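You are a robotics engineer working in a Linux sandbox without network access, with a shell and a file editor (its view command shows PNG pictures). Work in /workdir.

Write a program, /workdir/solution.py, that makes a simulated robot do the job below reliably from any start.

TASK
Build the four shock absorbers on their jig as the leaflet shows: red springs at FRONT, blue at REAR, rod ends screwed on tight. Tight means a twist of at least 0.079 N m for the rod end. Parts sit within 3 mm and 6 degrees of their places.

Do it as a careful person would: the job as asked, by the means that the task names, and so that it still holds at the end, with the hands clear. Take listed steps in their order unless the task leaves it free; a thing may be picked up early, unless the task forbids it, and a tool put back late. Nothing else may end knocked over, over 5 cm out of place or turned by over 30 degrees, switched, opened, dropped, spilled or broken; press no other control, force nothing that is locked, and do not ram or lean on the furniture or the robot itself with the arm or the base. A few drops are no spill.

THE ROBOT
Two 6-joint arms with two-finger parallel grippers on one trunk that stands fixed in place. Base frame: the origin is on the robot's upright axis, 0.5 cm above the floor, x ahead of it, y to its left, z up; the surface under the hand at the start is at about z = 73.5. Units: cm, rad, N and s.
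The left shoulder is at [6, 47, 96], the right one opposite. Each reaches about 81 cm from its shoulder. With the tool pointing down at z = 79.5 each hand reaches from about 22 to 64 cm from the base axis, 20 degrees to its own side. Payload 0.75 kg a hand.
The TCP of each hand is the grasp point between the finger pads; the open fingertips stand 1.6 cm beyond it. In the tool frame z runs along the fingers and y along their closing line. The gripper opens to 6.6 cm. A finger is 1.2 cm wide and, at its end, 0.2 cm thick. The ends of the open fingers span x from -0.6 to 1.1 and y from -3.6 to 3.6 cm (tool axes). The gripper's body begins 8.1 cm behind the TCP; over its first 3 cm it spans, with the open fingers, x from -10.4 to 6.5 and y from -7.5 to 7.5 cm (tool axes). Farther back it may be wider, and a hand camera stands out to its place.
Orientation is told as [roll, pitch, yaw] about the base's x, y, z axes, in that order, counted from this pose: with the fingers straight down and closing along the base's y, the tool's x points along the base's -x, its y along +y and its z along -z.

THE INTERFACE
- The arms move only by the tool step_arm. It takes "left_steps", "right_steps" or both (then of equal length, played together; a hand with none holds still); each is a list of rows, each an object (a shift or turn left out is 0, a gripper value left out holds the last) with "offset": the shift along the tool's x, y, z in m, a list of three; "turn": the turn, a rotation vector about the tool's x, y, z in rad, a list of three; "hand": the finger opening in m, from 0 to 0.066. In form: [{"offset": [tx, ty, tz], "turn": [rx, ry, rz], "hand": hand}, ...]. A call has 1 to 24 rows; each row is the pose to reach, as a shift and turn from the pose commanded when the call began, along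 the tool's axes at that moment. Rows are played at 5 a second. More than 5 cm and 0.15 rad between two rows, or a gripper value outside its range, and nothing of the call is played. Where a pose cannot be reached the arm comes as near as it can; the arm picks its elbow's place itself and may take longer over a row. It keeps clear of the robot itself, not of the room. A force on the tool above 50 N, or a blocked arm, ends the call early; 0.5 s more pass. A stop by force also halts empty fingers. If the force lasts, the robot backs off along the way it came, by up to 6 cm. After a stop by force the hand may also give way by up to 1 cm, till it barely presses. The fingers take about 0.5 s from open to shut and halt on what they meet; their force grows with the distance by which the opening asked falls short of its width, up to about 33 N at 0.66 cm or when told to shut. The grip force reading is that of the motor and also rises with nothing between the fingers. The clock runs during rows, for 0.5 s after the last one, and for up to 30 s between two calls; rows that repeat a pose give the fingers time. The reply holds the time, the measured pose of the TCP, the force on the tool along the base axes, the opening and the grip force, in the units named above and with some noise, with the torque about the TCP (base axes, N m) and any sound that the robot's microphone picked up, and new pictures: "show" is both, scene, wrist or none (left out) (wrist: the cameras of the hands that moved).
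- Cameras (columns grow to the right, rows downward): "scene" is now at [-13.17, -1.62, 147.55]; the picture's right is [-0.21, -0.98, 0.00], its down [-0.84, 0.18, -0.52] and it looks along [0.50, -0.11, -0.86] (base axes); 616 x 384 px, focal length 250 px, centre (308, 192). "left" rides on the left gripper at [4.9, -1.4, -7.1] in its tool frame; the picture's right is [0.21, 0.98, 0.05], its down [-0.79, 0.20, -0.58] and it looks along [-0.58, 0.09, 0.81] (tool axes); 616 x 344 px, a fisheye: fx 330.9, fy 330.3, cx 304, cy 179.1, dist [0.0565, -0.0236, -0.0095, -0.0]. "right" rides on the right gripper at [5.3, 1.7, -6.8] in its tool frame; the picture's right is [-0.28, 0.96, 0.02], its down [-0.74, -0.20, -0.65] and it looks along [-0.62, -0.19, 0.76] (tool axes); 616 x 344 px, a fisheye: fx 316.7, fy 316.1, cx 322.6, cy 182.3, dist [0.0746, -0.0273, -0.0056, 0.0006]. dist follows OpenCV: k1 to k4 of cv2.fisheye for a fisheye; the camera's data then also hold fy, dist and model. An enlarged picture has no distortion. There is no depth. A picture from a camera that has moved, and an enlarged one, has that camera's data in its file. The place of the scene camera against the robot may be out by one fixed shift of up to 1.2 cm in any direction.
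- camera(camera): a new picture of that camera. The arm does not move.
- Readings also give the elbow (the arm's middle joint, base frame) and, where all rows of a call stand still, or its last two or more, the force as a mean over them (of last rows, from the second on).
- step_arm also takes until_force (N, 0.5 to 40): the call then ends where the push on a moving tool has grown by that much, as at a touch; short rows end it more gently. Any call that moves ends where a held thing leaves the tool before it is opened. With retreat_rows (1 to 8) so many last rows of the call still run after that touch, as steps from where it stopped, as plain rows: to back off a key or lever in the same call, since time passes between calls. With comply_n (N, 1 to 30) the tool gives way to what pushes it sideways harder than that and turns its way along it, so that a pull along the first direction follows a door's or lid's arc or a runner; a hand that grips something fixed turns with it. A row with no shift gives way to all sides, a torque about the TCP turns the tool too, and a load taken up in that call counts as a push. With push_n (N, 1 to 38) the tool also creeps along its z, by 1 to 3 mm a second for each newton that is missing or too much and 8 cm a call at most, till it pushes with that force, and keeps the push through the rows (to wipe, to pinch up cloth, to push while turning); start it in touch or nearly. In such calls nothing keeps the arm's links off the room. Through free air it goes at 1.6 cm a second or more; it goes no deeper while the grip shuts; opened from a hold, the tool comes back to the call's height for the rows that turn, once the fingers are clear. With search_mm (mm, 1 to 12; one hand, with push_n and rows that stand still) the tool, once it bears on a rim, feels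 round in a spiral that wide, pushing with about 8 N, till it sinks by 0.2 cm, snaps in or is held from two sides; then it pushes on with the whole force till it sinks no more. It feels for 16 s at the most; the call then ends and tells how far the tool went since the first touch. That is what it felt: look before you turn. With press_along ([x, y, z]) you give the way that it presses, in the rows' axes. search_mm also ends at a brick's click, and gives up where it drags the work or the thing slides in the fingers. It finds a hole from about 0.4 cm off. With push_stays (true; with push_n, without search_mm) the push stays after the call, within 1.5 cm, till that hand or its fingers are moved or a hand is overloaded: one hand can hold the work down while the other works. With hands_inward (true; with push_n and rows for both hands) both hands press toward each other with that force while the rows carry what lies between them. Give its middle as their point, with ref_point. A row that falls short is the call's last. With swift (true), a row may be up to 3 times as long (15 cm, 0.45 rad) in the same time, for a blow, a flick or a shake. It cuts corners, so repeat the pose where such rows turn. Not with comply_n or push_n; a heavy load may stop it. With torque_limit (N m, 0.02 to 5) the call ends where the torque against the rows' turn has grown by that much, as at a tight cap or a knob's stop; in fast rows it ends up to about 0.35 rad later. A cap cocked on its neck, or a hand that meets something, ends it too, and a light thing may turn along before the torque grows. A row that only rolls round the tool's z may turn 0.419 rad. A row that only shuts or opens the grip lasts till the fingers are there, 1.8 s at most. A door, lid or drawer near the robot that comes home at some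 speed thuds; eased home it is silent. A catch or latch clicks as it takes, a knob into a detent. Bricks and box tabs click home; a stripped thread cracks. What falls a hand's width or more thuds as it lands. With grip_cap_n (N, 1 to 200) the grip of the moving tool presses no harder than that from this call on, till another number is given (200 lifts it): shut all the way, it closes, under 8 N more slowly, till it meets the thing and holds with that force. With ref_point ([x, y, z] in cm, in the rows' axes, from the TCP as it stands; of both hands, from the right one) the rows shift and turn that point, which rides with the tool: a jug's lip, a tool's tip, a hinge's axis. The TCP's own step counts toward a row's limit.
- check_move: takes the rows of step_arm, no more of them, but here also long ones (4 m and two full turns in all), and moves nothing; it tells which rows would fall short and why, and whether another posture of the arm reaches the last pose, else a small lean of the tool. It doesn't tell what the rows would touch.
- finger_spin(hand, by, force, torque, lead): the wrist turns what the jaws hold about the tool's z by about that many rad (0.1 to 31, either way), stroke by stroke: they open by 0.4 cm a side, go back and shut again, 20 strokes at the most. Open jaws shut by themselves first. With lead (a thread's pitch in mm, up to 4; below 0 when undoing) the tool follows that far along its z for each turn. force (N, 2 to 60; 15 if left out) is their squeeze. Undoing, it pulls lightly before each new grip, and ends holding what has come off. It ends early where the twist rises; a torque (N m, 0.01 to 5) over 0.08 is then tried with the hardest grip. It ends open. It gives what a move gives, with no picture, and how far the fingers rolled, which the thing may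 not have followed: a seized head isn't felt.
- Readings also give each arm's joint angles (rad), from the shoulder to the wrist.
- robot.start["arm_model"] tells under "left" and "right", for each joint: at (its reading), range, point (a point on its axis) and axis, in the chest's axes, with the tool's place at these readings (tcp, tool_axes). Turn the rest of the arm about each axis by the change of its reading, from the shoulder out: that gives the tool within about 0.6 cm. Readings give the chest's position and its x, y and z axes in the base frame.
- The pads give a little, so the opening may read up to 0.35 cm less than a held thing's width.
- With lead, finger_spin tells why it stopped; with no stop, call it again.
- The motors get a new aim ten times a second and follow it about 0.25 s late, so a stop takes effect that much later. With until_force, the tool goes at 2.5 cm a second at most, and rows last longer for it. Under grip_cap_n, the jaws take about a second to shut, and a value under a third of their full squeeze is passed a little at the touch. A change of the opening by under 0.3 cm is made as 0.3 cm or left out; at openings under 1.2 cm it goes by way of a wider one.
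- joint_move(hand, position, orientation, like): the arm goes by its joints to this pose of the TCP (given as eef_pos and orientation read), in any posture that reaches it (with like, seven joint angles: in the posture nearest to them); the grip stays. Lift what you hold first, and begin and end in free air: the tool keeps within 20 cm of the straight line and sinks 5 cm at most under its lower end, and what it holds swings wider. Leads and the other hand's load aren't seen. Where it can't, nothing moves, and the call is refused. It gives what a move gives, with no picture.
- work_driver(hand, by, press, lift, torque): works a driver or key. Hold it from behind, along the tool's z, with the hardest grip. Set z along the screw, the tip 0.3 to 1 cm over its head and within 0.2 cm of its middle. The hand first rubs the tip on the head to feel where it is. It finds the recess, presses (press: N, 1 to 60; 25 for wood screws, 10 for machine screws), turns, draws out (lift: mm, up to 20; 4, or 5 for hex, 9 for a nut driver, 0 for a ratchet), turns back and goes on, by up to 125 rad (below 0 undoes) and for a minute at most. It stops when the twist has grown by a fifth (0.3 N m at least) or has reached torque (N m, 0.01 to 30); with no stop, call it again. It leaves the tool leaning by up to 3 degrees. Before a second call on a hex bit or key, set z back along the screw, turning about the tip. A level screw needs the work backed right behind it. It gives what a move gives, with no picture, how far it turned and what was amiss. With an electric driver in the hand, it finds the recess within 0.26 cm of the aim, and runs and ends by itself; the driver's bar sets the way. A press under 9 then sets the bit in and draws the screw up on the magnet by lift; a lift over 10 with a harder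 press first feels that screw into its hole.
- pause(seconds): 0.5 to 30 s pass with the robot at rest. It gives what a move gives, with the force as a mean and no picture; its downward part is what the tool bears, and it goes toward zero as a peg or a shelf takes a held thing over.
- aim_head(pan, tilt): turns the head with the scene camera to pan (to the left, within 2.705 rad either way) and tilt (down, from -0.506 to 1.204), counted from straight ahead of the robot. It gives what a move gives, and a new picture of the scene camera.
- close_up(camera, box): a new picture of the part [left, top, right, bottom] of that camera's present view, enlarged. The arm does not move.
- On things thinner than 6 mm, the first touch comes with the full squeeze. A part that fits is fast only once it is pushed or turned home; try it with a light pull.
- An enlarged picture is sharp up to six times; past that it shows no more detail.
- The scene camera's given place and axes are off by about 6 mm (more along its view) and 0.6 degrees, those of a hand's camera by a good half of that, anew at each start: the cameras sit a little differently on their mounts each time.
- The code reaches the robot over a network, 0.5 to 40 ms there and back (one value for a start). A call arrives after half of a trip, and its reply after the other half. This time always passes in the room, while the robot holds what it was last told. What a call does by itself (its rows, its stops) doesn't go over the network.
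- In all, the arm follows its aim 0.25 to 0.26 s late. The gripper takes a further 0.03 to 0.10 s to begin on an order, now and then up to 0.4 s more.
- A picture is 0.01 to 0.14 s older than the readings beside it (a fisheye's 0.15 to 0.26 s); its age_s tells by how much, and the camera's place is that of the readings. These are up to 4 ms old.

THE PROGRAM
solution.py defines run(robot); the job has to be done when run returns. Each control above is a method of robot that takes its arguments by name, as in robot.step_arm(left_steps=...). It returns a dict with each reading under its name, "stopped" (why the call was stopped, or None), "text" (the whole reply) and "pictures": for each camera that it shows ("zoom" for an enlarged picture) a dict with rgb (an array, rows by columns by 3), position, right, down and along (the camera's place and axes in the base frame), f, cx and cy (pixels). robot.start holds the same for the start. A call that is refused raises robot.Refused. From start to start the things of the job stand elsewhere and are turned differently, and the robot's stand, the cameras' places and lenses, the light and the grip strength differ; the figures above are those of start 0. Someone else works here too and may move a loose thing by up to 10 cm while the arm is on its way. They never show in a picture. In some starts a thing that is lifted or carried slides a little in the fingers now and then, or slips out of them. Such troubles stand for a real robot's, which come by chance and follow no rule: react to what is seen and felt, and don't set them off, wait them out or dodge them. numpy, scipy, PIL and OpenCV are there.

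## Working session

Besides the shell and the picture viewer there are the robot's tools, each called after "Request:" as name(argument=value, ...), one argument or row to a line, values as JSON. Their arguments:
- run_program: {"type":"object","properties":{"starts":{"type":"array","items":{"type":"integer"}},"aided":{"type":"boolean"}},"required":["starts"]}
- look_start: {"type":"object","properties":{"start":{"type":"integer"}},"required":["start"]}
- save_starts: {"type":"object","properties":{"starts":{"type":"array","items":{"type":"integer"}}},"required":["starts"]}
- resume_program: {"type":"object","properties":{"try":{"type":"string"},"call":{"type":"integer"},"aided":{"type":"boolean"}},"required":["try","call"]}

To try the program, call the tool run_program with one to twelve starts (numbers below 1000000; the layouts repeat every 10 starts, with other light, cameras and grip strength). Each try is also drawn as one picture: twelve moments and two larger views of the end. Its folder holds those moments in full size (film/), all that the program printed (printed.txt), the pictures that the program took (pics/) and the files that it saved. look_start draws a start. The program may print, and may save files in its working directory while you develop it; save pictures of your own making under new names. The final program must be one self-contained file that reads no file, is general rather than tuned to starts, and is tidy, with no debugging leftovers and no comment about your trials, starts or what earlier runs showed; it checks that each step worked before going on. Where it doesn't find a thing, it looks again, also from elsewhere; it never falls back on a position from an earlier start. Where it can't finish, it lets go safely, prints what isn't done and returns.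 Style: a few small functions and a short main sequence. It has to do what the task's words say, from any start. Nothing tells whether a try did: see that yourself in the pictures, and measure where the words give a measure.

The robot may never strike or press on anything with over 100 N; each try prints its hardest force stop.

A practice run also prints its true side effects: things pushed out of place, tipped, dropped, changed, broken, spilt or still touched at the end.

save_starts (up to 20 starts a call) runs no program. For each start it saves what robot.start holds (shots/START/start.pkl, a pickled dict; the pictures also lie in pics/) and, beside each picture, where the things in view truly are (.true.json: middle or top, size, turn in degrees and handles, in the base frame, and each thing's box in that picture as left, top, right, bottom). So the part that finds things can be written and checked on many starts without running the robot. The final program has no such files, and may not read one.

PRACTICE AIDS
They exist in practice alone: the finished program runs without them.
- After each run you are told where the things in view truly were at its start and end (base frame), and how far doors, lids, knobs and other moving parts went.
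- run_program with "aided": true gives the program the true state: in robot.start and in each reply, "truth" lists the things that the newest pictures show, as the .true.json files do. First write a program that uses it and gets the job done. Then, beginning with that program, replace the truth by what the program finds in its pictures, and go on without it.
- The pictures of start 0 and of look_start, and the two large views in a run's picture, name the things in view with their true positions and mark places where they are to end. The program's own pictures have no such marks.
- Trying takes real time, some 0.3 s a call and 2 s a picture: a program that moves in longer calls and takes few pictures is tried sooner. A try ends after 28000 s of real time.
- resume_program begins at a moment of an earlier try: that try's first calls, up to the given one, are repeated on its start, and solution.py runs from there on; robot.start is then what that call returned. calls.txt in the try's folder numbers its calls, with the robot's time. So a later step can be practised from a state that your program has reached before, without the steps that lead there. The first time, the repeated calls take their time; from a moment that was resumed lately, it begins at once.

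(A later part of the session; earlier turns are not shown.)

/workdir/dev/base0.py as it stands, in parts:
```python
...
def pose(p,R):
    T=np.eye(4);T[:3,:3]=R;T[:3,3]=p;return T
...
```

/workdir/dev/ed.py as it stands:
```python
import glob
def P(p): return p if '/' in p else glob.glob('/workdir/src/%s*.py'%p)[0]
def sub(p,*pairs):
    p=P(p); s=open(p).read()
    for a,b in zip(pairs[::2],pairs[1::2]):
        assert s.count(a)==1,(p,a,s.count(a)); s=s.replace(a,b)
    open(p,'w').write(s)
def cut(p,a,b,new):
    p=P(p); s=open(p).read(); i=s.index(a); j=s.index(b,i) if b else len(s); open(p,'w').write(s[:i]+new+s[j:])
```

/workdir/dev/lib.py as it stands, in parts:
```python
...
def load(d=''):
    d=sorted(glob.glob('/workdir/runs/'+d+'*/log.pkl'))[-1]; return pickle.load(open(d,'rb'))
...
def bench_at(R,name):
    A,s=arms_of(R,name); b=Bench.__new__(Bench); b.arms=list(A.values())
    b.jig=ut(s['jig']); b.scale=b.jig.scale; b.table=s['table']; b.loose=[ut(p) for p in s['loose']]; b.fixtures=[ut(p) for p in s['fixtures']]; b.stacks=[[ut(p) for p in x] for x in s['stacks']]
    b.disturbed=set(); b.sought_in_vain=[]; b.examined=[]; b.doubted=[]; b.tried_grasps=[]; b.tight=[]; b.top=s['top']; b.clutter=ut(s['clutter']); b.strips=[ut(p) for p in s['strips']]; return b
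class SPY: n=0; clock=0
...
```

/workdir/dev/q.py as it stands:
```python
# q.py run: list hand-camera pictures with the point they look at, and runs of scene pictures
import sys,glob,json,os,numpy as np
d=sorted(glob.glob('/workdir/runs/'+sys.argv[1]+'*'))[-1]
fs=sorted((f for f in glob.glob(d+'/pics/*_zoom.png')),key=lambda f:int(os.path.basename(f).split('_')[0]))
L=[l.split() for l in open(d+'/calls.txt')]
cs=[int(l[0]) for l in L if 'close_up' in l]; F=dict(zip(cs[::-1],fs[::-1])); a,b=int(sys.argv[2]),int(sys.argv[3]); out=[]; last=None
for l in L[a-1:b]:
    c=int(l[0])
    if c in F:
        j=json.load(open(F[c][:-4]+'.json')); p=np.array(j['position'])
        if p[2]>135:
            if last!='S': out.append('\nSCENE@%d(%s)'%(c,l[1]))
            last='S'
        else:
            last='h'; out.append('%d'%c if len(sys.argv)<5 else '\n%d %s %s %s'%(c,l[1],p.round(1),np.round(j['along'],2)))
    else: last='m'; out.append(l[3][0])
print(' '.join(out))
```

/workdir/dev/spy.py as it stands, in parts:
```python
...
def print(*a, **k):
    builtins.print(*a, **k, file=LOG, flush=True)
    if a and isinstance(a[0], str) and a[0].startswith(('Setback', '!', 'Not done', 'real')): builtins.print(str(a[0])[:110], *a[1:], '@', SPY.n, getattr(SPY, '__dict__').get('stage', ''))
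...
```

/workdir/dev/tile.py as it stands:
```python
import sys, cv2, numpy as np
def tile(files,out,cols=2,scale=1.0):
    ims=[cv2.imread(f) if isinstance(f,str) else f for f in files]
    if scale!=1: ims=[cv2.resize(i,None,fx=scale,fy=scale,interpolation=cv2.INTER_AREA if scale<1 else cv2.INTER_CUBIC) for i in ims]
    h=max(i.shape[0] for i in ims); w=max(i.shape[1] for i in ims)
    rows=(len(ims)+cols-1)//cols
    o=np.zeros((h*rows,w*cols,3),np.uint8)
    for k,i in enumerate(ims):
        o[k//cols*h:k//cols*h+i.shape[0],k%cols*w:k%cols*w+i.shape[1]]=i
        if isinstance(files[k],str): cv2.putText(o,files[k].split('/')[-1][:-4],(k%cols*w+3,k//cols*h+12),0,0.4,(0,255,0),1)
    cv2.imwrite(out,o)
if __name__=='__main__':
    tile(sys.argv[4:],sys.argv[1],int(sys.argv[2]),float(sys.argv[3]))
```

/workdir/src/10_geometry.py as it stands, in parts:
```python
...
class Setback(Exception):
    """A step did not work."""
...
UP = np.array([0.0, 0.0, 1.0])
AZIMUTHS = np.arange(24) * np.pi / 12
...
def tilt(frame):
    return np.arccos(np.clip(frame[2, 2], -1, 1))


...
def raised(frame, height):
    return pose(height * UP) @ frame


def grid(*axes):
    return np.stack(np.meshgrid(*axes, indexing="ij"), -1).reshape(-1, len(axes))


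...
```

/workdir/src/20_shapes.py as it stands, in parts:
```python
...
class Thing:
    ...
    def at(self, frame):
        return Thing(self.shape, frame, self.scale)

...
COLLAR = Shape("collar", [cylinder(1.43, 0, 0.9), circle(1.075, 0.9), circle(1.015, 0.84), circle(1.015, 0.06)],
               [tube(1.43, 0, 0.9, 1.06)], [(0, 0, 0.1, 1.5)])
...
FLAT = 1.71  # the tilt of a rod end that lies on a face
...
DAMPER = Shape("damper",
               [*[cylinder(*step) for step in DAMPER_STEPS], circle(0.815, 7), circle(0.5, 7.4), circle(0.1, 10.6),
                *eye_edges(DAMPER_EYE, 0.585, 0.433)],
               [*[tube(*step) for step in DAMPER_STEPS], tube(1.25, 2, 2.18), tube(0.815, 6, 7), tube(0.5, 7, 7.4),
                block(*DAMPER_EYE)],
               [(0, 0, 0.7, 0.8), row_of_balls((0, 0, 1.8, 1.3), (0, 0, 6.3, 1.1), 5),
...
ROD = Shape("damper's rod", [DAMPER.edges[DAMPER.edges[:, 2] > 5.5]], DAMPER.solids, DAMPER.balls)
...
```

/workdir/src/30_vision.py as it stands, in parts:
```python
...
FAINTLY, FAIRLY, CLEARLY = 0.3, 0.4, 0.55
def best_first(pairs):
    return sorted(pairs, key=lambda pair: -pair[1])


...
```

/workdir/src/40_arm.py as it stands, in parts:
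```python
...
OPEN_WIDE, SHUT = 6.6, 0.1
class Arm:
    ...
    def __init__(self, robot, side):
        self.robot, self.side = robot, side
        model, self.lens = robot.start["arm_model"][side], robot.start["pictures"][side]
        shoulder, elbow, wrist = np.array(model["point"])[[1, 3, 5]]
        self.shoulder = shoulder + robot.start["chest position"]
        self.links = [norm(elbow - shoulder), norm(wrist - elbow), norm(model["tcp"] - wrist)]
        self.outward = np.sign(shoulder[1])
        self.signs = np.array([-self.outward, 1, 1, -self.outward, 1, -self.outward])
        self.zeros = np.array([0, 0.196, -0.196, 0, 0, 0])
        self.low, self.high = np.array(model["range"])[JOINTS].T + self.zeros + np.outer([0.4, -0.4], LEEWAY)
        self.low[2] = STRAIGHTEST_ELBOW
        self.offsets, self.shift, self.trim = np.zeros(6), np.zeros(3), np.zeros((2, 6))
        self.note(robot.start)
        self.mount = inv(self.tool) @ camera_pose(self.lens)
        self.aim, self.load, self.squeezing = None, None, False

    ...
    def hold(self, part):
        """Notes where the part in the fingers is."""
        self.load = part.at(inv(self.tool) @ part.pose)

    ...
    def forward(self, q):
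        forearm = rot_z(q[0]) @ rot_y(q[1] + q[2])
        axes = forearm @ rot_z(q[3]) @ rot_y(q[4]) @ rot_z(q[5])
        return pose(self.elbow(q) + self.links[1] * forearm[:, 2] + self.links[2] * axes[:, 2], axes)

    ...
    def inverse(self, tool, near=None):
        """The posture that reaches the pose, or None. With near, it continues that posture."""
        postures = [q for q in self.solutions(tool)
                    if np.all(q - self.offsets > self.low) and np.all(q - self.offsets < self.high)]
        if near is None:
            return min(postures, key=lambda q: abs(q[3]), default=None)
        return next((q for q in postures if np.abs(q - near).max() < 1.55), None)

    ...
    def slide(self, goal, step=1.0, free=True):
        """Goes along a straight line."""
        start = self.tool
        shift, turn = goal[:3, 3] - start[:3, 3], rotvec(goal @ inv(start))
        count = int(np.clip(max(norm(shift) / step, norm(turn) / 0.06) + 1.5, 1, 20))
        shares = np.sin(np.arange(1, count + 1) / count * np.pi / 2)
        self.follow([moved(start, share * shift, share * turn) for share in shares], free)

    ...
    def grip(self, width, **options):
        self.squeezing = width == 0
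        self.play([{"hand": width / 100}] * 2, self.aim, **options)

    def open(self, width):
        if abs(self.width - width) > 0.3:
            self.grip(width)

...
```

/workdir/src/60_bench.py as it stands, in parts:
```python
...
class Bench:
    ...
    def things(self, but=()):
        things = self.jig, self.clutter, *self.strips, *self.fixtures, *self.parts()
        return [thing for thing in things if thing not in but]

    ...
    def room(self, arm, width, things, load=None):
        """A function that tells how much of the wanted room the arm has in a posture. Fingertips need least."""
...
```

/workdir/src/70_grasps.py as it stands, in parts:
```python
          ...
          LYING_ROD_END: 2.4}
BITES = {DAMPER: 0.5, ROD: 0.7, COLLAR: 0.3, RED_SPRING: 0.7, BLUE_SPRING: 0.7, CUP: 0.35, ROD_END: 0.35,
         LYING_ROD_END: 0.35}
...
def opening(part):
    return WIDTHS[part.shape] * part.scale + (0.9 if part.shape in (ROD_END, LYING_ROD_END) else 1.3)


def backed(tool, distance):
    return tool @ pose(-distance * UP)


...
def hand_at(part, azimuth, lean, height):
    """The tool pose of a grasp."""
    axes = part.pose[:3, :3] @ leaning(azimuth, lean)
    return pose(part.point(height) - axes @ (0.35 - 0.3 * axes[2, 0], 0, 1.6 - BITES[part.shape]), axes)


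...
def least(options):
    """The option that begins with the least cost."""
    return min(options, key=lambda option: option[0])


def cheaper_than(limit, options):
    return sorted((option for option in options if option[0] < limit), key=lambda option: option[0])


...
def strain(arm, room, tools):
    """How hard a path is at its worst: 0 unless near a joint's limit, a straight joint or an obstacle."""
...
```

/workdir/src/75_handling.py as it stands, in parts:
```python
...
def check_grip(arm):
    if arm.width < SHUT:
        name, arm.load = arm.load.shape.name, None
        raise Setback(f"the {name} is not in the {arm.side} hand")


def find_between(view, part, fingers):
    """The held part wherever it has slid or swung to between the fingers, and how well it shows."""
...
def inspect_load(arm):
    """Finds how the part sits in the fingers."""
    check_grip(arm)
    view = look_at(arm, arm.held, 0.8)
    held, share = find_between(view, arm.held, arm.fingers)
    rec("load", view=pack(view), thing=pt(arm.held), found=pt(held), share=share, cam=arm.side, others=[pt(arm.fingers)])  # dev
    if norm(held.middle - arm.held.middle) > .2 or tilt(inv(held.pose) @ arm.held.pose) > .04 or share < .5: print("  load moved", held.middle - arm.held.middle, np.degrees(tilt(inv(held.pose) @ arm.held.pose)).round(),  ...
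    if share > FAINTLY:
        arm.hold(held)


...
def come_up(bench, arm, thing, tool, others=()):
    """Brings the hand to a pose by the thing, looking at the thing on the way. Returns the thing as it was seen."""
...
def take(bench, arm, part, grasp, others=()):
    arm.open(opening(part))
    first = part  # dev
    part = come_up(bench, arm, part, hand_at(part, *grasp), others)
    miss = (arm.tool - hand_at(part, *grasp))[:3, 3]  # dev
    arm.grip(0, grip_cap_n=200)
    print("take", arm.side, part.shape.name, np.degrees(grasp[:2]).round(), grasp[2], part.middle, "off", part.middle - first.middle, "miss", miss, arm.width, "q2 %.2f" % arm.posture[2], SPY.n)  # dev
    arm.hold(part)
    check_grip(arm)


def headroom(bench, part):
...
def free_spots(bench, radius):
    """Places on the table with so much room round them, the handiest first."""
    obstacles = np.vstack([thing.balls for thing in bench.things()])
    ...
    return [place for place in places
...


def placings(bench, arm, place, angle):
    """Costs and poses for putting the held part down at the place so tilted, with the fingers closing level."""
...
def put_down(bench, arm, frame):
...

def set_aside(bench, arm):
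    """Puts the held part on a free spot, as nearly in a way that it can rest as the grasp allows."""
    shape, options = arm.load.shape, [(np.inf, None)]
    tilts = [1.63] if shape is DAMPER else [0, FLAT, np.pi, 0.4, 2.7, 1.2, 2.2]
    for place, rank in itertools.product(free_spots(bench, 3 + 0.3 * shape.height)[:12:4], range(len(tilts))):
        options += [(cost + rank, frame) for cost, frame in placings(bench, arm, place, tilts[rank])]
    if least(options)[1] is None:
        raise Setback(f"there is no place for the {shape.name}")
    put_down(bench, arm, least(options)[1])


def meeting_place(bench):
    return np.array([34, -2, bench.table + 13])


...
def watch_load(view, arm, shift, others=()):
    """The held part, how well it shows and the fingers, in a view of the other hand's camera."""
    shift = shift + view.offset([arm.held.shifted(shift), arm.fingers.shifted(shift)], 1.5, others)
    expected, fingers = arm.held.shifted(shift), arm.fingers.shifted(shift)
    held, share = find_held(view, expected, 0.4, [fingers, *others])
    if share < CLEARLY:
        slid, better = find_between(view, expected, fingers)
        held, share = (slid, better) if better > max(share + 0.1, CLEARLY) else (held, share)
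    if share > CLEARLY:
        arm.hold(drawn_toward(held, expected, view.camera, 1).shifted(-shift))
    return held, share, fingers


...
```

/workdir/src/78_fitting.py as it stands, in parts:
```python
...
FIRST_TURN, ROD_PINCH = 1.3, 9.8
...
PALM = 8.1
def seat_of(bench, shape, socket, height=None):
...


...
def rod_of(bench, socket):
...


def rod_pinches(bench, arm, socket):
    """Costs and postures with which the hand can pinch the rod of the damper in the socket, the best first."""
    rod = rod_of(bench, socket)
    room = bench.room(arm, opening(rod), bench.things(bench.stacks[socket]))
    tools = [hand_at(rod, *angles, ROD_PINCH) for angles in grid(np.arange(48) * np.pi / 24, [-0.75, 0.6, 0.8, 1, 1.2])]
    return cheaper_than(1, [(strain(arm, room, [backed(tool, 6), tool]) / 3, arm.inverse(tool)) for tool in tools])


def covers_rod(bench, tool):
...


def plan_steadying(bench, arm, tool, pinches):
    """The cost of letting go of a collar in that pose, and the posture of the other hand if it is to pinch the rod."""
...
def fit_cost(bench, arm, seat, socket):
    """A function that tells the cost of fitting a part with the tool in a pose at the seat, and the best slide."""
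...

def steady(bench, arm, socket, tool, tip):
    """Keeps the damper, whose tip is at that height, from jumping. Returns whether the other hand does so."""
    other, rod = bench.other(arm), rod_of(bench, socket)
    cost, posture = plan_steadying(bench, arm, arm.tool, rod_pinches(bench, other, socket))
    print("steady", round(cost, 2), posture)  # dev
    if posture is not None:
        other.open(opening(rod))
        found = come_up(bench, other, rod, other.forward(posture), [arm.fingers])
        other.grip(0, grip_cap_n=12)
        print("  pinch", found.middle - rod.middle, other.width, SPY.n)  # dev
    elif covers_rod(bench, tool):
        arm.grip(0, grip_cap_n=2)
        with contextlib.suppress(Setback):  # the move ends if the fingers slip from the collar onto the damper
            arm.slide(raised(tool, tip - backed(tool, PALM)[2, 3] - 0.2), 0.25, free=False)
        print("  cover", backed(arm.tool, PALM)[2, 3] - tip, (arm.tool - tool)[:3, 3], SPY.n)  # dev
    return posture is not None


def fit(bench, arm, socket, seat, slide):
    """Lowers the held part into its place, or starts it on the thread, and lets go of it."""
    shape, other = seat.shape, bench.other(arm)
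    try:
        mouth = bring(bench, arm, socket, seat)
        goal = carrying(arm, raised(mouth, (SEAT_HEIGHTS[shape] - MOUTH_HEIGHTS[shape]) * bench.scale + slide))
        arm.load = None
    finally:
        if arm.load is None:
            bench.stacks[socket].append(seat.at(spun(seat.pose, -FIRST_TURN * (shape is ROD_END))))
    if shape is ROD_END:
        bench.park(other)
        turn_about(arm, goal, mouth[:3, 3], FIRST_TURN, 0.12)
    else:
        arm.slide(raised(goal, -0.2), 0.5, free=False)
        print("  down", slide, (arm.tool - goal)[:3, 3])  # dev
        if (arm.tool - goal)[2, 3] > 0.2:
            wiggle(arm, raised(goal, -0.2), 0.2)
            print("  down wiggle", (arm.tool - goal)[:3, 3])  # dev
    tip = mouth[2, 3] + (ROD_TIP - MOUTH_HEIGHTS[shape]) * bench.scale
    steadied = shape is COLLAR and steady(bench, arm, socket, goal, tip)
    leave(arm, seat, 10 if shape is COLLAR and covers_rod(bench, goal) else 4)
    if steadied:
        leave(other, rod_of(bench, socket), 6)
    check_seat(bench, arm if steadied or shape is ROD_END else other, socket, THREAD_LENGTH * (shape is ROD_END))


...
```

View /workdir/dev/a.png

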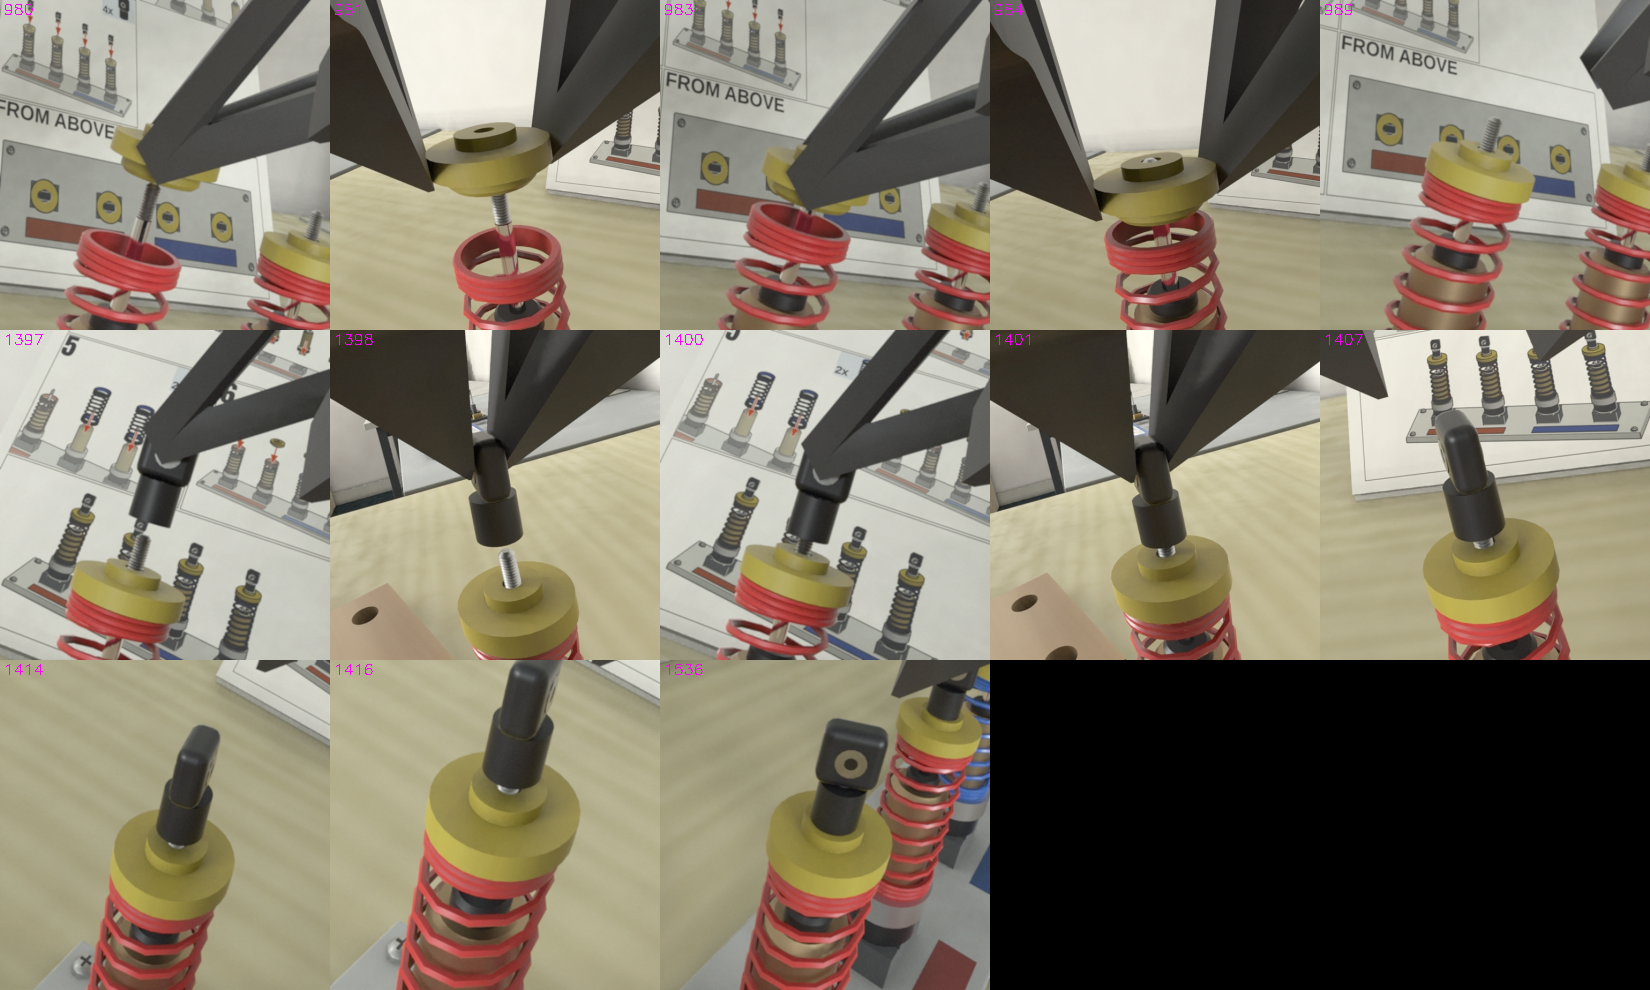

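View /workdir/runs/058_start85/film.png

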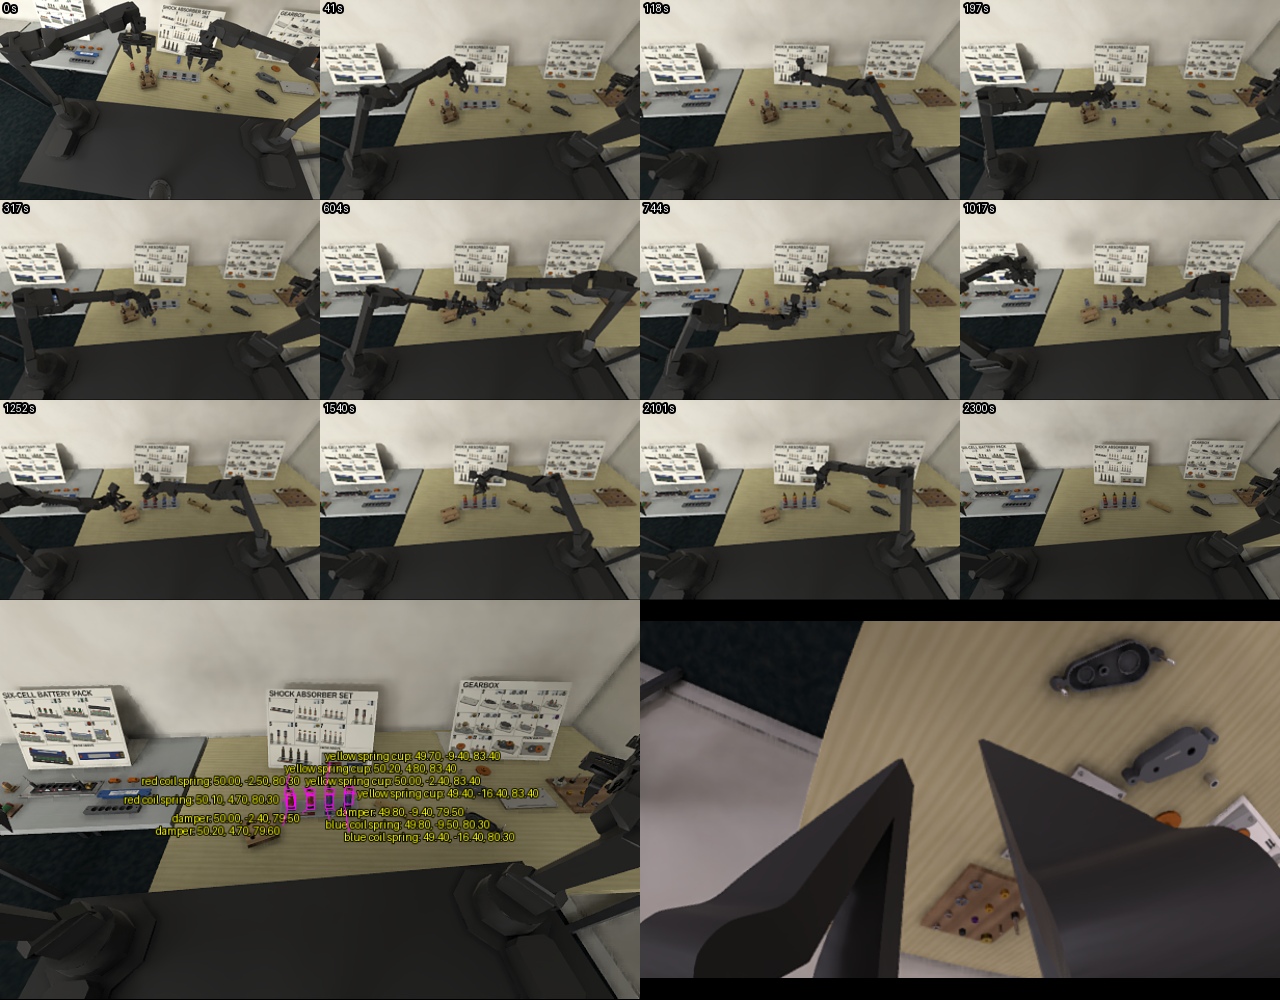

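```bash
cd /workdir/dev; python3 - <<'EOF'
from ed import *
sub('70', "BITES = {DAMPER: 0.5, ROD: 0.7,", "BITES = {DAMPER: 0.5, ROD: 1.1,")
sub('78', '''    room = bench.room(arm, opening(rod), bench.things(bench.stacks[socket]))
    tools = [hand_at(rod, *angles, ROD_PINCH) for angles in grid(np.arange(48) * np.pi / 24, [-0.75, 0.6, 0.8, 1, 1.2])]
    return cheaper_than(1, [(strain(arm, room, [backed(tool, 6), tool]) / 3, arm.inverse(tool)) for tool in tools])
''', '''    room, options = bench.room(arm, opening(rod), bench.things(bench.stacks[socket])), []
    for angles in grid(np.arange(48) * np.pi / 24, [-0.75, 0.6, 0.8, 1, 1.2]):
        tool = hand_at(rod, *angles, ROD_PINCH)
        in_line = abs((inv(bench.jig.pose) @ backed(tool, 3) @ arm.mount)[0, 3]) < 2.5  # the rods hide one another
        options.append((strain(arm, room, [backed(tool, 6), tool]) / 3 + 0.2 * in_line, arm.inverse(tool)))
    return cheaper_than(1, options)
''')
cut('78', "def steady(bench", "def fit(bench", '''def pinch_rod(bench, arm, rod, tool):
    """Pinches the rod, reaching at least as far as planned and farther if the fingers meet nothing."""
    arm.open(opening(rod))
    found = rod  # dev
    come_up(bench, arm, rod, tool, [bench.other(arm).fingers])
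    start, shortfall = arm.tool, max((inv(arm.tool) @ tool)[2, 3], 0)
    for depth in shortfall + np.array([0, 0.6, 1.2]):
        if depth > 0.2:
            arm.open(opening(rod))
            arm.slide(backed(start, -depth), 0.5, free=False)
        arm.grip(0, grip_cap_n=12)
        print("  pinch", (inv(tool) @ start)[:3, 3], round(depth, 2), arm.width, SPY.n)  # dev
        if arm.width > SHUT:
            return
    raise Setback("the damper's rod is not between the fingers")


def steady(bench, arm, socket, tool, tip):
    """Keeps the damper, whose tip is at that height, from jumping. Returns whether the other hand has come for that."""
    other = bench.other(arm)
    cost, posture = plan_steadying(bench, arm, arm.tool, rod_pinches(bench, other, socket))
    print("steady", round(cost, 2), posture)  # dev
    if posture is not None:
        with contextlib.suppress(Setback):
            pinch_rod(bench, other, rod_of(bench, socket), other.forward(posture))
            return True
    arm.grip(0, grip_cap_n=2)
    if posture is None and covers_rod(bench, tool):
        with contextlib.suppress(Setback):  # the move ends if the fingers slip from the collar onto the damper
            arm.slide(raised(tool, tip - backed(tool, PALM)[2, 3] - 0.2), 0.25, free=False)
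        print("  cover", backed(arm.tool, PALM)[2, 3] - tip, (arm.tool - tool)[:3, 3], SPY.n)  # dev
    return posture is not None


''')
sub('78', "    found = rod  # dev\n", "")
sub('75', '''        slid, better = find_between(view, expected, fingers)
        held, share = (slid, better) if better > max(share + 0.1, CLEARLY) else (held, share)
''', '''        slid, better = find_between(view, expected, fingers)
        credible = tilt(inv(slid.pose) @ expected.pose) < 0.15 + 0.1 * slid.shape.height  # a finger hides a small part
        held, share = (slid, better) if credible and better > max(share + 0.1, CLEARLY) else (held, share)
''', '''    held, share = find_between(view, arm.held, arm.fingers)
''', '''    held, share = find_between(view, arm.held, arm.fingers)
    as_taken = held.at(arm.tool @ arm.grasped)
    if tilt(inv(as_taken.pose) @ arm.held.pose) > 0.3:
        held, share = best_first([(held, share), find_between(view, as_taken, arm.fingers)])[0]
''', '''    arm.hold(part)
    check_grip(arm)
''', '''    arm.hold(part)
    arm.grasped = arm.load.pose
    check_grip(arm)
''')
cut('75', "def set_aside(bench", "def meeting_place", '''def set_aside(bench, arm):
    """Puts the held part on a free spot, as nearly in a way that it can rest and as low as the grasp allows."""
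    shape = arm.load.shape
    tilts = [1.63] if shape is DAMPER else [0, FLAT, np.pi, 0.4, 2.7, 1.2, 2.2]
    for height in (0, 0.6, 1.5):
        options = [(cost + rank, frame) for place in free_spots(bench, 3 + 0.3 * shape.height)[:12:4]
                   for rank, angle in enumerate(tilts)
                   for cost, frame in placings(bench, arm, place + height * UP, angle) if cost < np.inf]
        if options:
            return put_down(bench, arm, least(options)[1])
    raise Setback(f"there is no place for the {shape.name}")


''')
sub('40', "self.aim, self.load, self.squeezing = None, None, False", "self.aim, self.load, self.grasped, self.squeezing = None, None, pose(), False")
EOF
grep -n "def bench_at" -A22 lib.py | cut -c1-220; grep -n "def restore" -A22 spy.py | cut -c1-220; cat ../runs/058_start88/printed.txt | uniq -c | head -30; python3 q.py 058_start88 800 1000 | cut -c1-900
```

```text
93:def bench_at(R,name):
94-    A,s=arms_of(R,name); b=Bench.__new__(Bench); b.arms=list(A.values())
95-    b.jig=ut(s['jig']); b.scale=b.jig.scale; b.table=s['table']; b.loose=[ut(p) for p in s['loose']]; b.fixtures=[ut(p) for p in s['fixtures']]; b.stacks=[[ut(p) for p in x] for x in s['stacks']]
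96-    b.disturbed=set(); b.sought_in_vain=[]; b.examined=[]; b.doubted=[]; b.tried_grasps=[]; b.tight=[]; b.top=s['top']; b.clutter=ut(s['clutter']); b.strips=[ut(p) for p in s['strips']]; return b
97-class SPY: n=0; clock=0
98-def rec(*a,**k): pass
99-def raw(run,call):
100-    import os
101-    d=sorted(glob.glob('/workdir/runs/'+run+'*'))[-1]
102-    fs=sorted((f for f in glob.glob(d+'/pics/*_zoom.png')),key=lambda f:int(os.path.basename(f).split('_')[0]))
103-    cs=[int(l.split()[0]) for l in open(d+'/calls.txt') if 'close_up' in l]; p=pic(dict(zip(cs[::-1],fs[::-1]))[call]); return View(p,camT(p))
104-def big(v,things,others=(),crop=280,k=2,g=.55):
105-    U=np.vstack([v.project(v.outline(t,others)[0]) for t in things]); c=np.clip((U.min(0)+U.max(0))/2,crop/2,v.size-crop/2); o=(c-crop/2).astype(int)
106-    im=cv2.resize(gm(v,g)[o[1]:o[1]+crop,o[0]:o[0]+crop],None,fx=k,fy=k,interpolation=cv2.INTER_CUBIC)
107-    for u in (U-o+.5)*k-.5: cv2.circle(im,tuple(np.round(u).astype(int).tolist()),1,(0,255,0),-1)
108-    return im[::-1,::-1].copy() if v.camera[2,1]>0 else im
109-def pt(t): return t.shape.name,t.pose.copy(),t.scale
110-def pack(v): return None
111-def overviews(run):
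112-    """(first call, panorama view, bench before it) for each overview after the set-up"""
113-    import os
114-    d='/workdir/runs/'+run; R,_=load(run); marks=[r for r in R if r['tag']=='mark']
115-    fs=sorted((f for f in glob.glob(d+'/pics/*_zoom.png')),key=lambda f:int(os.path.basename(f).split('_')[0]))
37:def restore(robot, text):
38-    import base64, zlib
39-    s = pickle.loads(zlib.decompress(base64.b64decode(text))); b = Bench.__new__(Bench); b.arms = []; SPY.n = s['n']; r = robot.start
40-    for d in s['arms']:
41-        a = Arm.__new__(Arm); vars(a).update(d); a.robot = robot; a.squeezing = d.get('squeezing', False); a.load = ut(a.load); a.reply = r; a.lens['rgb'] = np.zeros((344, 616, 3), np.uint8); b.arms.append(a)
42-    b.head = Head.__new__(Head); b.head.robot = robot; b.head.lens = s['lens']; s['lens']['rgb'] = np.full((384, 616, 3), 128, np.uint8); b.head.whole = View(s['lens'], s['cam'])
43-    b.jig = ut(s['jig']); b.scale = b.jig.scale; b.table = s['table']; b.loose = [ut(p) for p in s['loose']]; b.fixtures = [ut(p) for p in s['fixtures']]; b.stacks = [[ut(p) for p in x] for x in s['stacks']]
44-    b.disturbed = set(); b.sought_in_vain = []; b.examined = []; b.doubted = []; b.tried_grasps = []; b.tight = [x[-1] for k, x in enumerate(b.stacks) if k in s.get("tight", ())]; b.top = s['top']; b.clutter = ut(s['c
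45-    return b
46-job = run
47-def run(robot):
48-    global SPY
49-    np.set_printoptions(precision=2, suppress=True, linewidth=200)
50-    SPY = Spy(robot); t0 = time.time()
51-    SPY.last = t0
52-    import threading, _thread, os
53-    def dog():
54-        stop = threading.Event()
55-        while time.time() - SPY.last < IDLE and time.time() - t0 < LIMIT: stop.wait(2)
56-        _thread.interrupt_main(); stop.wait(150); os._exit(1)
57-    threading.Thread(target=dog, daemon=True).start()
58-    try: main(SPY)
59-    except BaseException: print('!', traceback.format_exc()[-500:])
      1 Setback: the collar is not where it was expected
      1 Setback: the right arm cannot reach that far
      1 Setback: the left camera gets no view
      1 Setback: the cup cannot be passed on
      1 Setback: there is no place for the cup
      1 Setback: the left camera gets no view
      1 Setback: the cup cannot be passed on
      1 Setback: the left camera gets no view
      2 Setback: there is no place for the cup
      2 Setback: the left camera gets no view
      1 Setback: the cup cannot be passed on
      1 Setback: there is no place for the cup
      1 Setback: the left camera gets no view
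      1 Setback: the cup cannot be passed on
      1 Setback: the left camera gets no view
      2 Setback: there is no place for the cup
      1 Setback: the right arm cannot reach that far
      2 Setback: the cup cannot be passed on
      1 Setback: there is no place for the cup
      3 Setback: the cup cannot be passed on
      2 Setback: there is no place for the cup
      3 Setback: the cup cannot be passed on
      1 Setback: there is no place for the cup
      3 Setback: the cup cannot be passed on
      2 Setback: there is no place for the cup
      3 Setback: the cup cannot be passed on
      1 Setback: there is no place for the cup
      3 Setback: the cup cannot be passed on
      2 Setback: there is no place for the cup
      3 Setback: the cup cannot be passed on
800 801 s 803 804 s 806 807 s s s 811 j j j p 816 s 818 s s s 822 j j j j p 828 s 830 831 s 833 834 s s s 838 839 p p s j j p 846 j j j j j j p p j j j j j j p 862 p p p p j j j j j j p p j j j j j j p 882 p p j j j j j j p p p p j j j j j j p 902 j j j j j j p p j j j j j j p 918 j j j j j j p p j j j j j j p 934 p p p p j j j j j j p p j j j j j j p 954 p p j j j j j j p p p p j j j p 971 s 973 974 s s s 978 979 p p j j j j p 987 p p p p p p p p p p p j j
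```

```bash
cd /workdir/dev; export OMP_NUM_THREADS=1 OPENBLAS_NUM_THREADS=1; nproc; sed -i 's/a = Arm.__new__(Arm); vars(a).update(d); a.robot/a = Arm.__new__(Arm); a.grasped = pose(); vars(a).update(d); a.robot/' spy.py; grep -n "def arms_of" -A8 lib.py | cut -c1-250; cat > t30.py <<'EOF'
from lib import *
R,_=load(sys.argv[1]); b=bench_at(R,'collar 1 try 0'); out=[]
for bite in (0.7,1.1):
    BITES[ROD]=bite
    for s in range(4):
        seat=seat_of(b,COLLAR,s); res=[]
        for arm in b.arms:
            o=b.other(arm); P=rod_pinches(b,o,s); f=fit_cost(b,arm,seat,s)
            c,sl,tool=min(((*f(t),t) for t in (hand_at(seat,a,0.45,0.45) for a in AZIMUTHS)),key=lambda x:x[0])
            q=plan_steadying(b,arm,raised(tool,sl),P)[1]
            res.append('%.1f%s'%(c,'-' if q is None else 'L' if abs((inv(b.jig.pose)@backed(o.forward(q),3)@o.mount)[0,3])<2.5 else 'p'))
        out.append('/'.join(res))
    out.append('|')
print(sys.argv[1][-3:],*out)
EOF
time (for i in 0 1 2 3 4 5 6 7 8 9; do echo 050_start10$i; done | timeout 200 xargs -P 5 -n1 python3 t30.py)
```

```text
1
87:def arms_of(R,name=None):
88-    S=pickle.loads([r for r in R if r['tag']=='mark' and name in (None,r['name'])][0]['state']); A={}
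89-    for d in S['arms']:
90-        a=Arm.__new__(Arm); vars(a).update(d); a.load=ut(a.load); A[a.side]=a
91-    return A,S
92-def ut(p): return obstacle(p[0]) if p and isinstance(p[0],np.ndarray) else p and Thing(SH[p[0]] if isinstance(p[0],str) else fingers_shape(p[0]),p[1].copy(),p[2])
93-def bench_at(R,name):
94-    A,s=arms_of(R,name); b=Bench.__new__(Bench); b.arms=list(A.values())
95-    b.jig=ut(s['jig']); b.scale=b.jig.scale; b.table=s['table']; b.loose=[ut(p) for p in s['loose']]; b.fixtures=[ut(p) for p in s['fixtures']]; b.stacks=[[ut(p) for p in x] for x in s['stacks']]Traceback (most recent call last):
  File "/workdir/dev/t30.py", line 2, in <module>
    R,_=load(sys.argv[1]); b=bench_at(R,'collar 1 try 0'); out=[]
                             ~~~~~~~~^^^^^^^^^^^^^^^^^^^^
  File "/workdir/dev/lib.py", line 94, in bench_at
    A,s=arms_of(R,name); b=Bench.__new__(Bench); b.arms=list(A.values())
        ~~~~~~~^^^^^^^^
  File "/workdir/dev/lib.py", line 88, in arms_of
    S=pickle.loads([r for r in R if r['tag']=='mark' and name in (None,r['name'])][0]['state']); A={}
                   ~~~~~~~~~~~~~~~~~~~~~~~~~~~~~~~~~~~~~~~~~~~~~~~~~~~~~~~~~~~~~~~^^^
IndexError: list index out of range
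Traceback (most recent call last):
  File "/workdir/dev/t30.py", line 2, in <module>
    R,_=load(sys.argv[1]); b=bench_at(R,'collar 1 try 0'); out=[]
                             ~~~~~~~~^^^^^^^^^^^^^^^^^^^^
  File "/workdir/dev/lib.py", line 94, in bench_at
    A,s=arms_of(R,name); b=Bench.__new__(Bench); b.arms=list(A.values())
        ~~~~~~~^^^^^^^^
  File "/workdir/dev/lib.py", line 88, in arms_of
    S=pickle.loads([r for r in R if r['tag']=='mark' and name in (None,r['name'])][0]['state']); A={}
                   ~~~~~~~~~~~~~~~~~~~~~~~~~~~~~~~~~~~~~~~~~~~~~~~~~~~~~~~~~~~~~~~^^^
IndexError: list index out of range
Traceback (most recent call last):
  File "/workdir/dev/t30.py", line 2, in <module>
    R,_=load(sys.argv[1]); b=bench_at(R,'collar 1 try 0'); out=[]
                             ~~~~~~~~^^^^^^^^^^^^^^^^^^^^
  File "/workdir/dev/lib.py", line 94, in bench_at
    A,s=arms_of(R,name); b=Bench.__new__(Bench); b.arms=list(A.values())
        ~~~~~~~^^^^^^^^
  File "/workdir/dev/lib.py", line 88, in arms_of
    S=pickle.loads([r for r in R if r['tag']=='mark' and name in (None,r['name'])][0]['state']); A={}
                   ~~~~~~~~~~~~~~~~~~~~~~~~~~~~~~~~~~~~~~~~~~~~~~~~~~~~~~~~~~~~~~~^^^
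IndexError: list index out of range
Traceback (most recent call last):
  File "/workdir/dev/t30.py", line 2, in <module>
    R,_=load(sys.argv[1]); b=bench_at(R,'collar 1 try 0'); out=[]
                             ~~~~~~~~^^^^^^^^^^^^^^^^^^^^
  File "/workdir/dev/lib.py", line 94, in bench_at
    A,s=arms_of(R,name); b=Bench.__new__(Bench); b.arms=list(A.values())
        ~~~~~~~^^^^^^^^
  File "/workdir/dev/lib.py", line 88, in arms_of
    S=pickle.loads([r for r in R if r['tag']=='mark' and name in (None,r['name'])][0]['state']); A={}
                   ~~~~~~~~~~~~~~~~~~~~~~~~~~~~~~~~~~~~~~~~~~~~~~~~~~~~~~~~~~~~~~~^^^
IndexError: list index out of range
Traceback (most recent call last):
  File "/workdir/dev/t30.py", line 2, in <module>
    R,_=load(sys.argv[1]); b=bench_at(R,'collar 1 try 0'); out=[]
                             ~~~~~~~~^^^^^^^^^^^^^^^^^^^^
  File "/workdir/dev/lib.py", line 94, in bench_at
    A,s=arms_of(R,name); b=Bench.__new__(Bench); b.arms=list(A.values())
        ~~~~~~~^^^^^^^^
  File "/workdir/dev/lib.py", line 88, in arms_of
    S=pickle.loads([r for r in R if r['tag']=='mark' and name in (None,r['name'])][0]['state']); A={}
                   ~~~~~~~~~~~~~~~~~~~~~~~~~~~~~~~~~~~~~~~~~~~~~~~~~~~~~~~~~~~~~~~^^^
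IndexError: list index out of range
Traceback (most recent call last):
  File "/workdir/dev/t30.py", line 2, in <module>
    R,_=load(sys.argv[1]); b=bench_at(R,'collar 1 try 0'); out=[]
                             ~~~~~~~~^^^^^^^^^^^^^^^^^^^^
  File "/workdir/dev/lib.py", line 94, in bench_at
    A,s=arms_of(R,name); b=Bench.__new__(Bench); b.arms=list(A.values())
        ~~~~~~~^^^^^^^^
  File "/workdir/dev/lib.py", line 88, in arms_of
    S=pickle.loads([r for r in R if r['tag']=='mark' and name in (None,r['name'])][0]['state']); A={}
                   ~~~~~~~~~~~~~~~~~~~~~~~~~~~~~~~~~~~~~~~~~~~~~~~~~~~~~~~~~~~~~~~^^^
IndexError: list index out of range
Traceback (most recent call last):
  File "/workdir/dev/t30.py", line 2, in <module>
    R,_=load(sys.argv[1]); b=bench_at(R,'collar 1 try 0'); out=[]
                             ~~~~~~~~^^^^^^^^^^^^^^^^^^^^
  File "/workdir/dev/lib.py", line 94, in bench_at
    A,s=arms_of(R,name); b=Bench.__new__(Bench); b.arms=list(A.values())
        ~~~~~~~^^^^^^^^
  File "/workdir/dev/lib.py", line 88, in arms_of
    S=pickle.loads([r for r in R if r['tag']=='mark' and name in (None,r['name'])][0]['state']); A={}
                   ~~~~~~~~~~~~~~~~~~~~~~~~~~~~~~~~~~~~~~~~~~~~~~~~~~~~~~~~~~~~~~~^^^
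IndexError: list index out of range
Traceback (most recent call last):
  File "/workdir/dev/t30.py", line 2, in <module>
    R,_=load(sys.argv[1]); b=bench_at(R,'collar 1 try 0'); out=[]
                             ~~~~~~~~^^^^^^^^^^^^^^^^^^^^
  File "/workdir/dev/lib.py", line 94, in bench_at
    A,s=arms_of(R,name); b=Bench.__new__(Bench); b.arms=list(A.values())
        ~~~~~~~^^^^^^^^
  File "/workdir/dev/lib.py", line 88, in arms_of
    S=pickle.loads([r for r in R if r['tag']=='mark' and name in (None,r['name'])][0]['state']); A={}
                   ~~~~~~~~~~~~~~~~~~~~~~~~~~~~~~~~~~~~~~~~~~~~~~~~~~~~~~~~~~~~~~~^^^
IndexError: list index out of range
Traceback (most recent call last):
  File "/workdir/dev/t30.py", line 2, in <module>
    R,_=load(sys.argv[1]); b=bench_at(R,'collar 1 try 0'); out=[]
                             ~~~~~~~~^^^^^^^^^^^^^^^^^^^^
  File "/workdir/dev/lib.py", line 94, in bench_at
    A,s=arms_of(R,name); b=Bench.__new__(Bench); b.arms=list(A.values())
        ~~~~~~~^^^^^^^^
  File "/workdir/dev/lib.py", line 88, in arms_of
    S=pickle.loads([r for r in R if r['tag']=='mark' and name in (None,r['name'])][0]['state']); A={}
                   ~~~~~~~~~~~~~~~~~~~~~~~~~~~~~~~~~~~~~~~~~~~~~~~~~~~~~~~~~~~~~~~^^^
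IndexError: list index out of range
Traceback (most recent call last):
  File "/workdir/dev/t30.py", line 2, in <module>
    R,_=load(sys.argv[1]); b=bench_at(R,'collar 1 try 0'); out=[]
                             ~~~~~~~~^^^^^^^^^^^^^^^^^^^^
  File "/workdir/dev/lib.py", line 94, in bench_at
    A,s=arms_of(R,name); b=Bench.__new__(Bench); b.arms=list(A.values())
        ~~~~~~~^^^^^^^^
  File "/workdir/dev/lib.py", line 88, in arms_of
    S=pickle.loads([r for r in R if r['tag']=='mark' and name in (None,r['name'])][0]['state']); A={}
                   ~~~~~~~~~~~~~~~~~~~~~~~~~~~~~~~~~~~~~~~~~~~~~~~~~~~~~~~~~~~~~~~^^^
IndexError: list index out of range

real	0m3.262s
user	0m5.633s
sys	0m0.756s
```

```bash
cd /workdir/dev; export OMP_NUM_THREADS=1 OPENBLAS_NUM_THREADS=1; sed -i "s/b=bench_at(R,'collar 1 try 0'); out=\[\]/b=bench_at(R,None); out=[]; b.loose=[p for p in b.loose if p.shape is not DAMPER]; b.stacks=[[seat_of(b,DAMPER,s)] for s in range(4)]/" t30.py; sed -i 's/a=Arm.__new__(Arm); vars(a).update(d); a.load=ut/a=Arm.__new__(Arm); a.grasped=pose(); vars(a).update(d); a.load=ut/' lib.py
time (for i in 0 1 2 3 4 5 6 7 8 9; do echo 050_start10$i; done | timeout 200 xargs -P 3 -n1 python3 t30.py 2>&1 | tail -n 12); head -c 1500 sim4.py
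```

```text
  File "/workdir/dev/lib.py", line 94, in bench_at
    A,s=arms_of(R,name); b=Bench.__new__(Bench); b.arms=list(A.values())
        ~~~~~~~^^^^^^^^
  File "/workdir/dev/lib.py", line 88, in arms_of
    S=pickle.loads([r for r in R if r['tag']=='mark' and name in (None,r['name'])][0]['state']); A={}
                   ~~~~~~~~~~~~~~~~~~~~~~~~~~~~~~~~~~~~~~~~~~~~~~~~~~~~~~~~~~~~~~~^^^
IndexError: list index out of range
105 1.0L/infp 6.1L/2.3L infp/2.1p infp/0.5p | 1.7L/infp 8.1L/3.8L infp/3.6p infp/1.3p |
103 0.5p/infp 1.9p/1.6L 2.5L/1.8p infp/0.1p | 1.0p/infp 3.3p/2.7L 3.3L/2.7p infp/0.6p |
107 infp/1.8p infp/8.1- infp/8.1- infp/8.1- | infp/3.1p infp/8.1- infp/8.1- infp/8.1- |
108 0.8p/2.7L 8.8-/1.9p infp/2.0p infp/0.4p | 1.6p/3.1L 8.8-/3.4p infp/3.5p infp/2.7p |
109 0.4p/infp 2.2p/2.6L 6.3L/3.2L infp/0.2p | 1.0p/infp 3.6p/4.2L 8.0p/6.6p infp/0.7p |
# upright rod ends, fit and tighten: sim4.py seed count layouts
exec(open('sim.py').read().split("if __name__")[0])
import builtins
rng=np.random.default_rng(int(sys.argv[1]))
def print(*a,**k): pass
_fir=follow_in_reach
def follow_in_reach(arm,tools):
    try: _fir(arm,tools)
    except Setback:
        builtins.print('\nposture',arm.side,arm.posture.round(2),'lo',(arm.low+arm.offsets).round(2),'hi',(arm.high+arm.offsets).round(2))
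        for t in tools[::2]: builtins.print([q.round(2) for q in arm.solutions(t)])
        raise
for n in range(int(sys.argv[2])):
    s=int(rng.choice(eval(sys.argv[3]))); b=bench_of(s); k=int(rng.integers(4)); t0=time.time()
    b.loose=[p for p in b.loose if p.shape is ROD_END]; b.loose=[b.loose[rng.integers(len(b.loose))]]
    if tilt(b.loose[0].pose)>.5: continue
    for j in range(4): b.stacks[j]=[seat_of(b,sh,j) for sh in (DAMPER,COLLAR,RED_SPRING,CUP,ROD_END)[:5-(j==k)]]
    try: arm,plan=get_ready(b,ROD_END,k,False); fit(b,arm,k,*plan); tighten(b,k); sys.stdout.write('.')
    except Setback as x: builtins.print('FAIL',s,k,str(x)[:40],[(f.name,f.lineno) for f in traceback.extract_tb(x.__traceback__)][1:])
    sys.stdout.flush()
real	0m19.411s
user	0m37.505s
sys	0m0.483s
```

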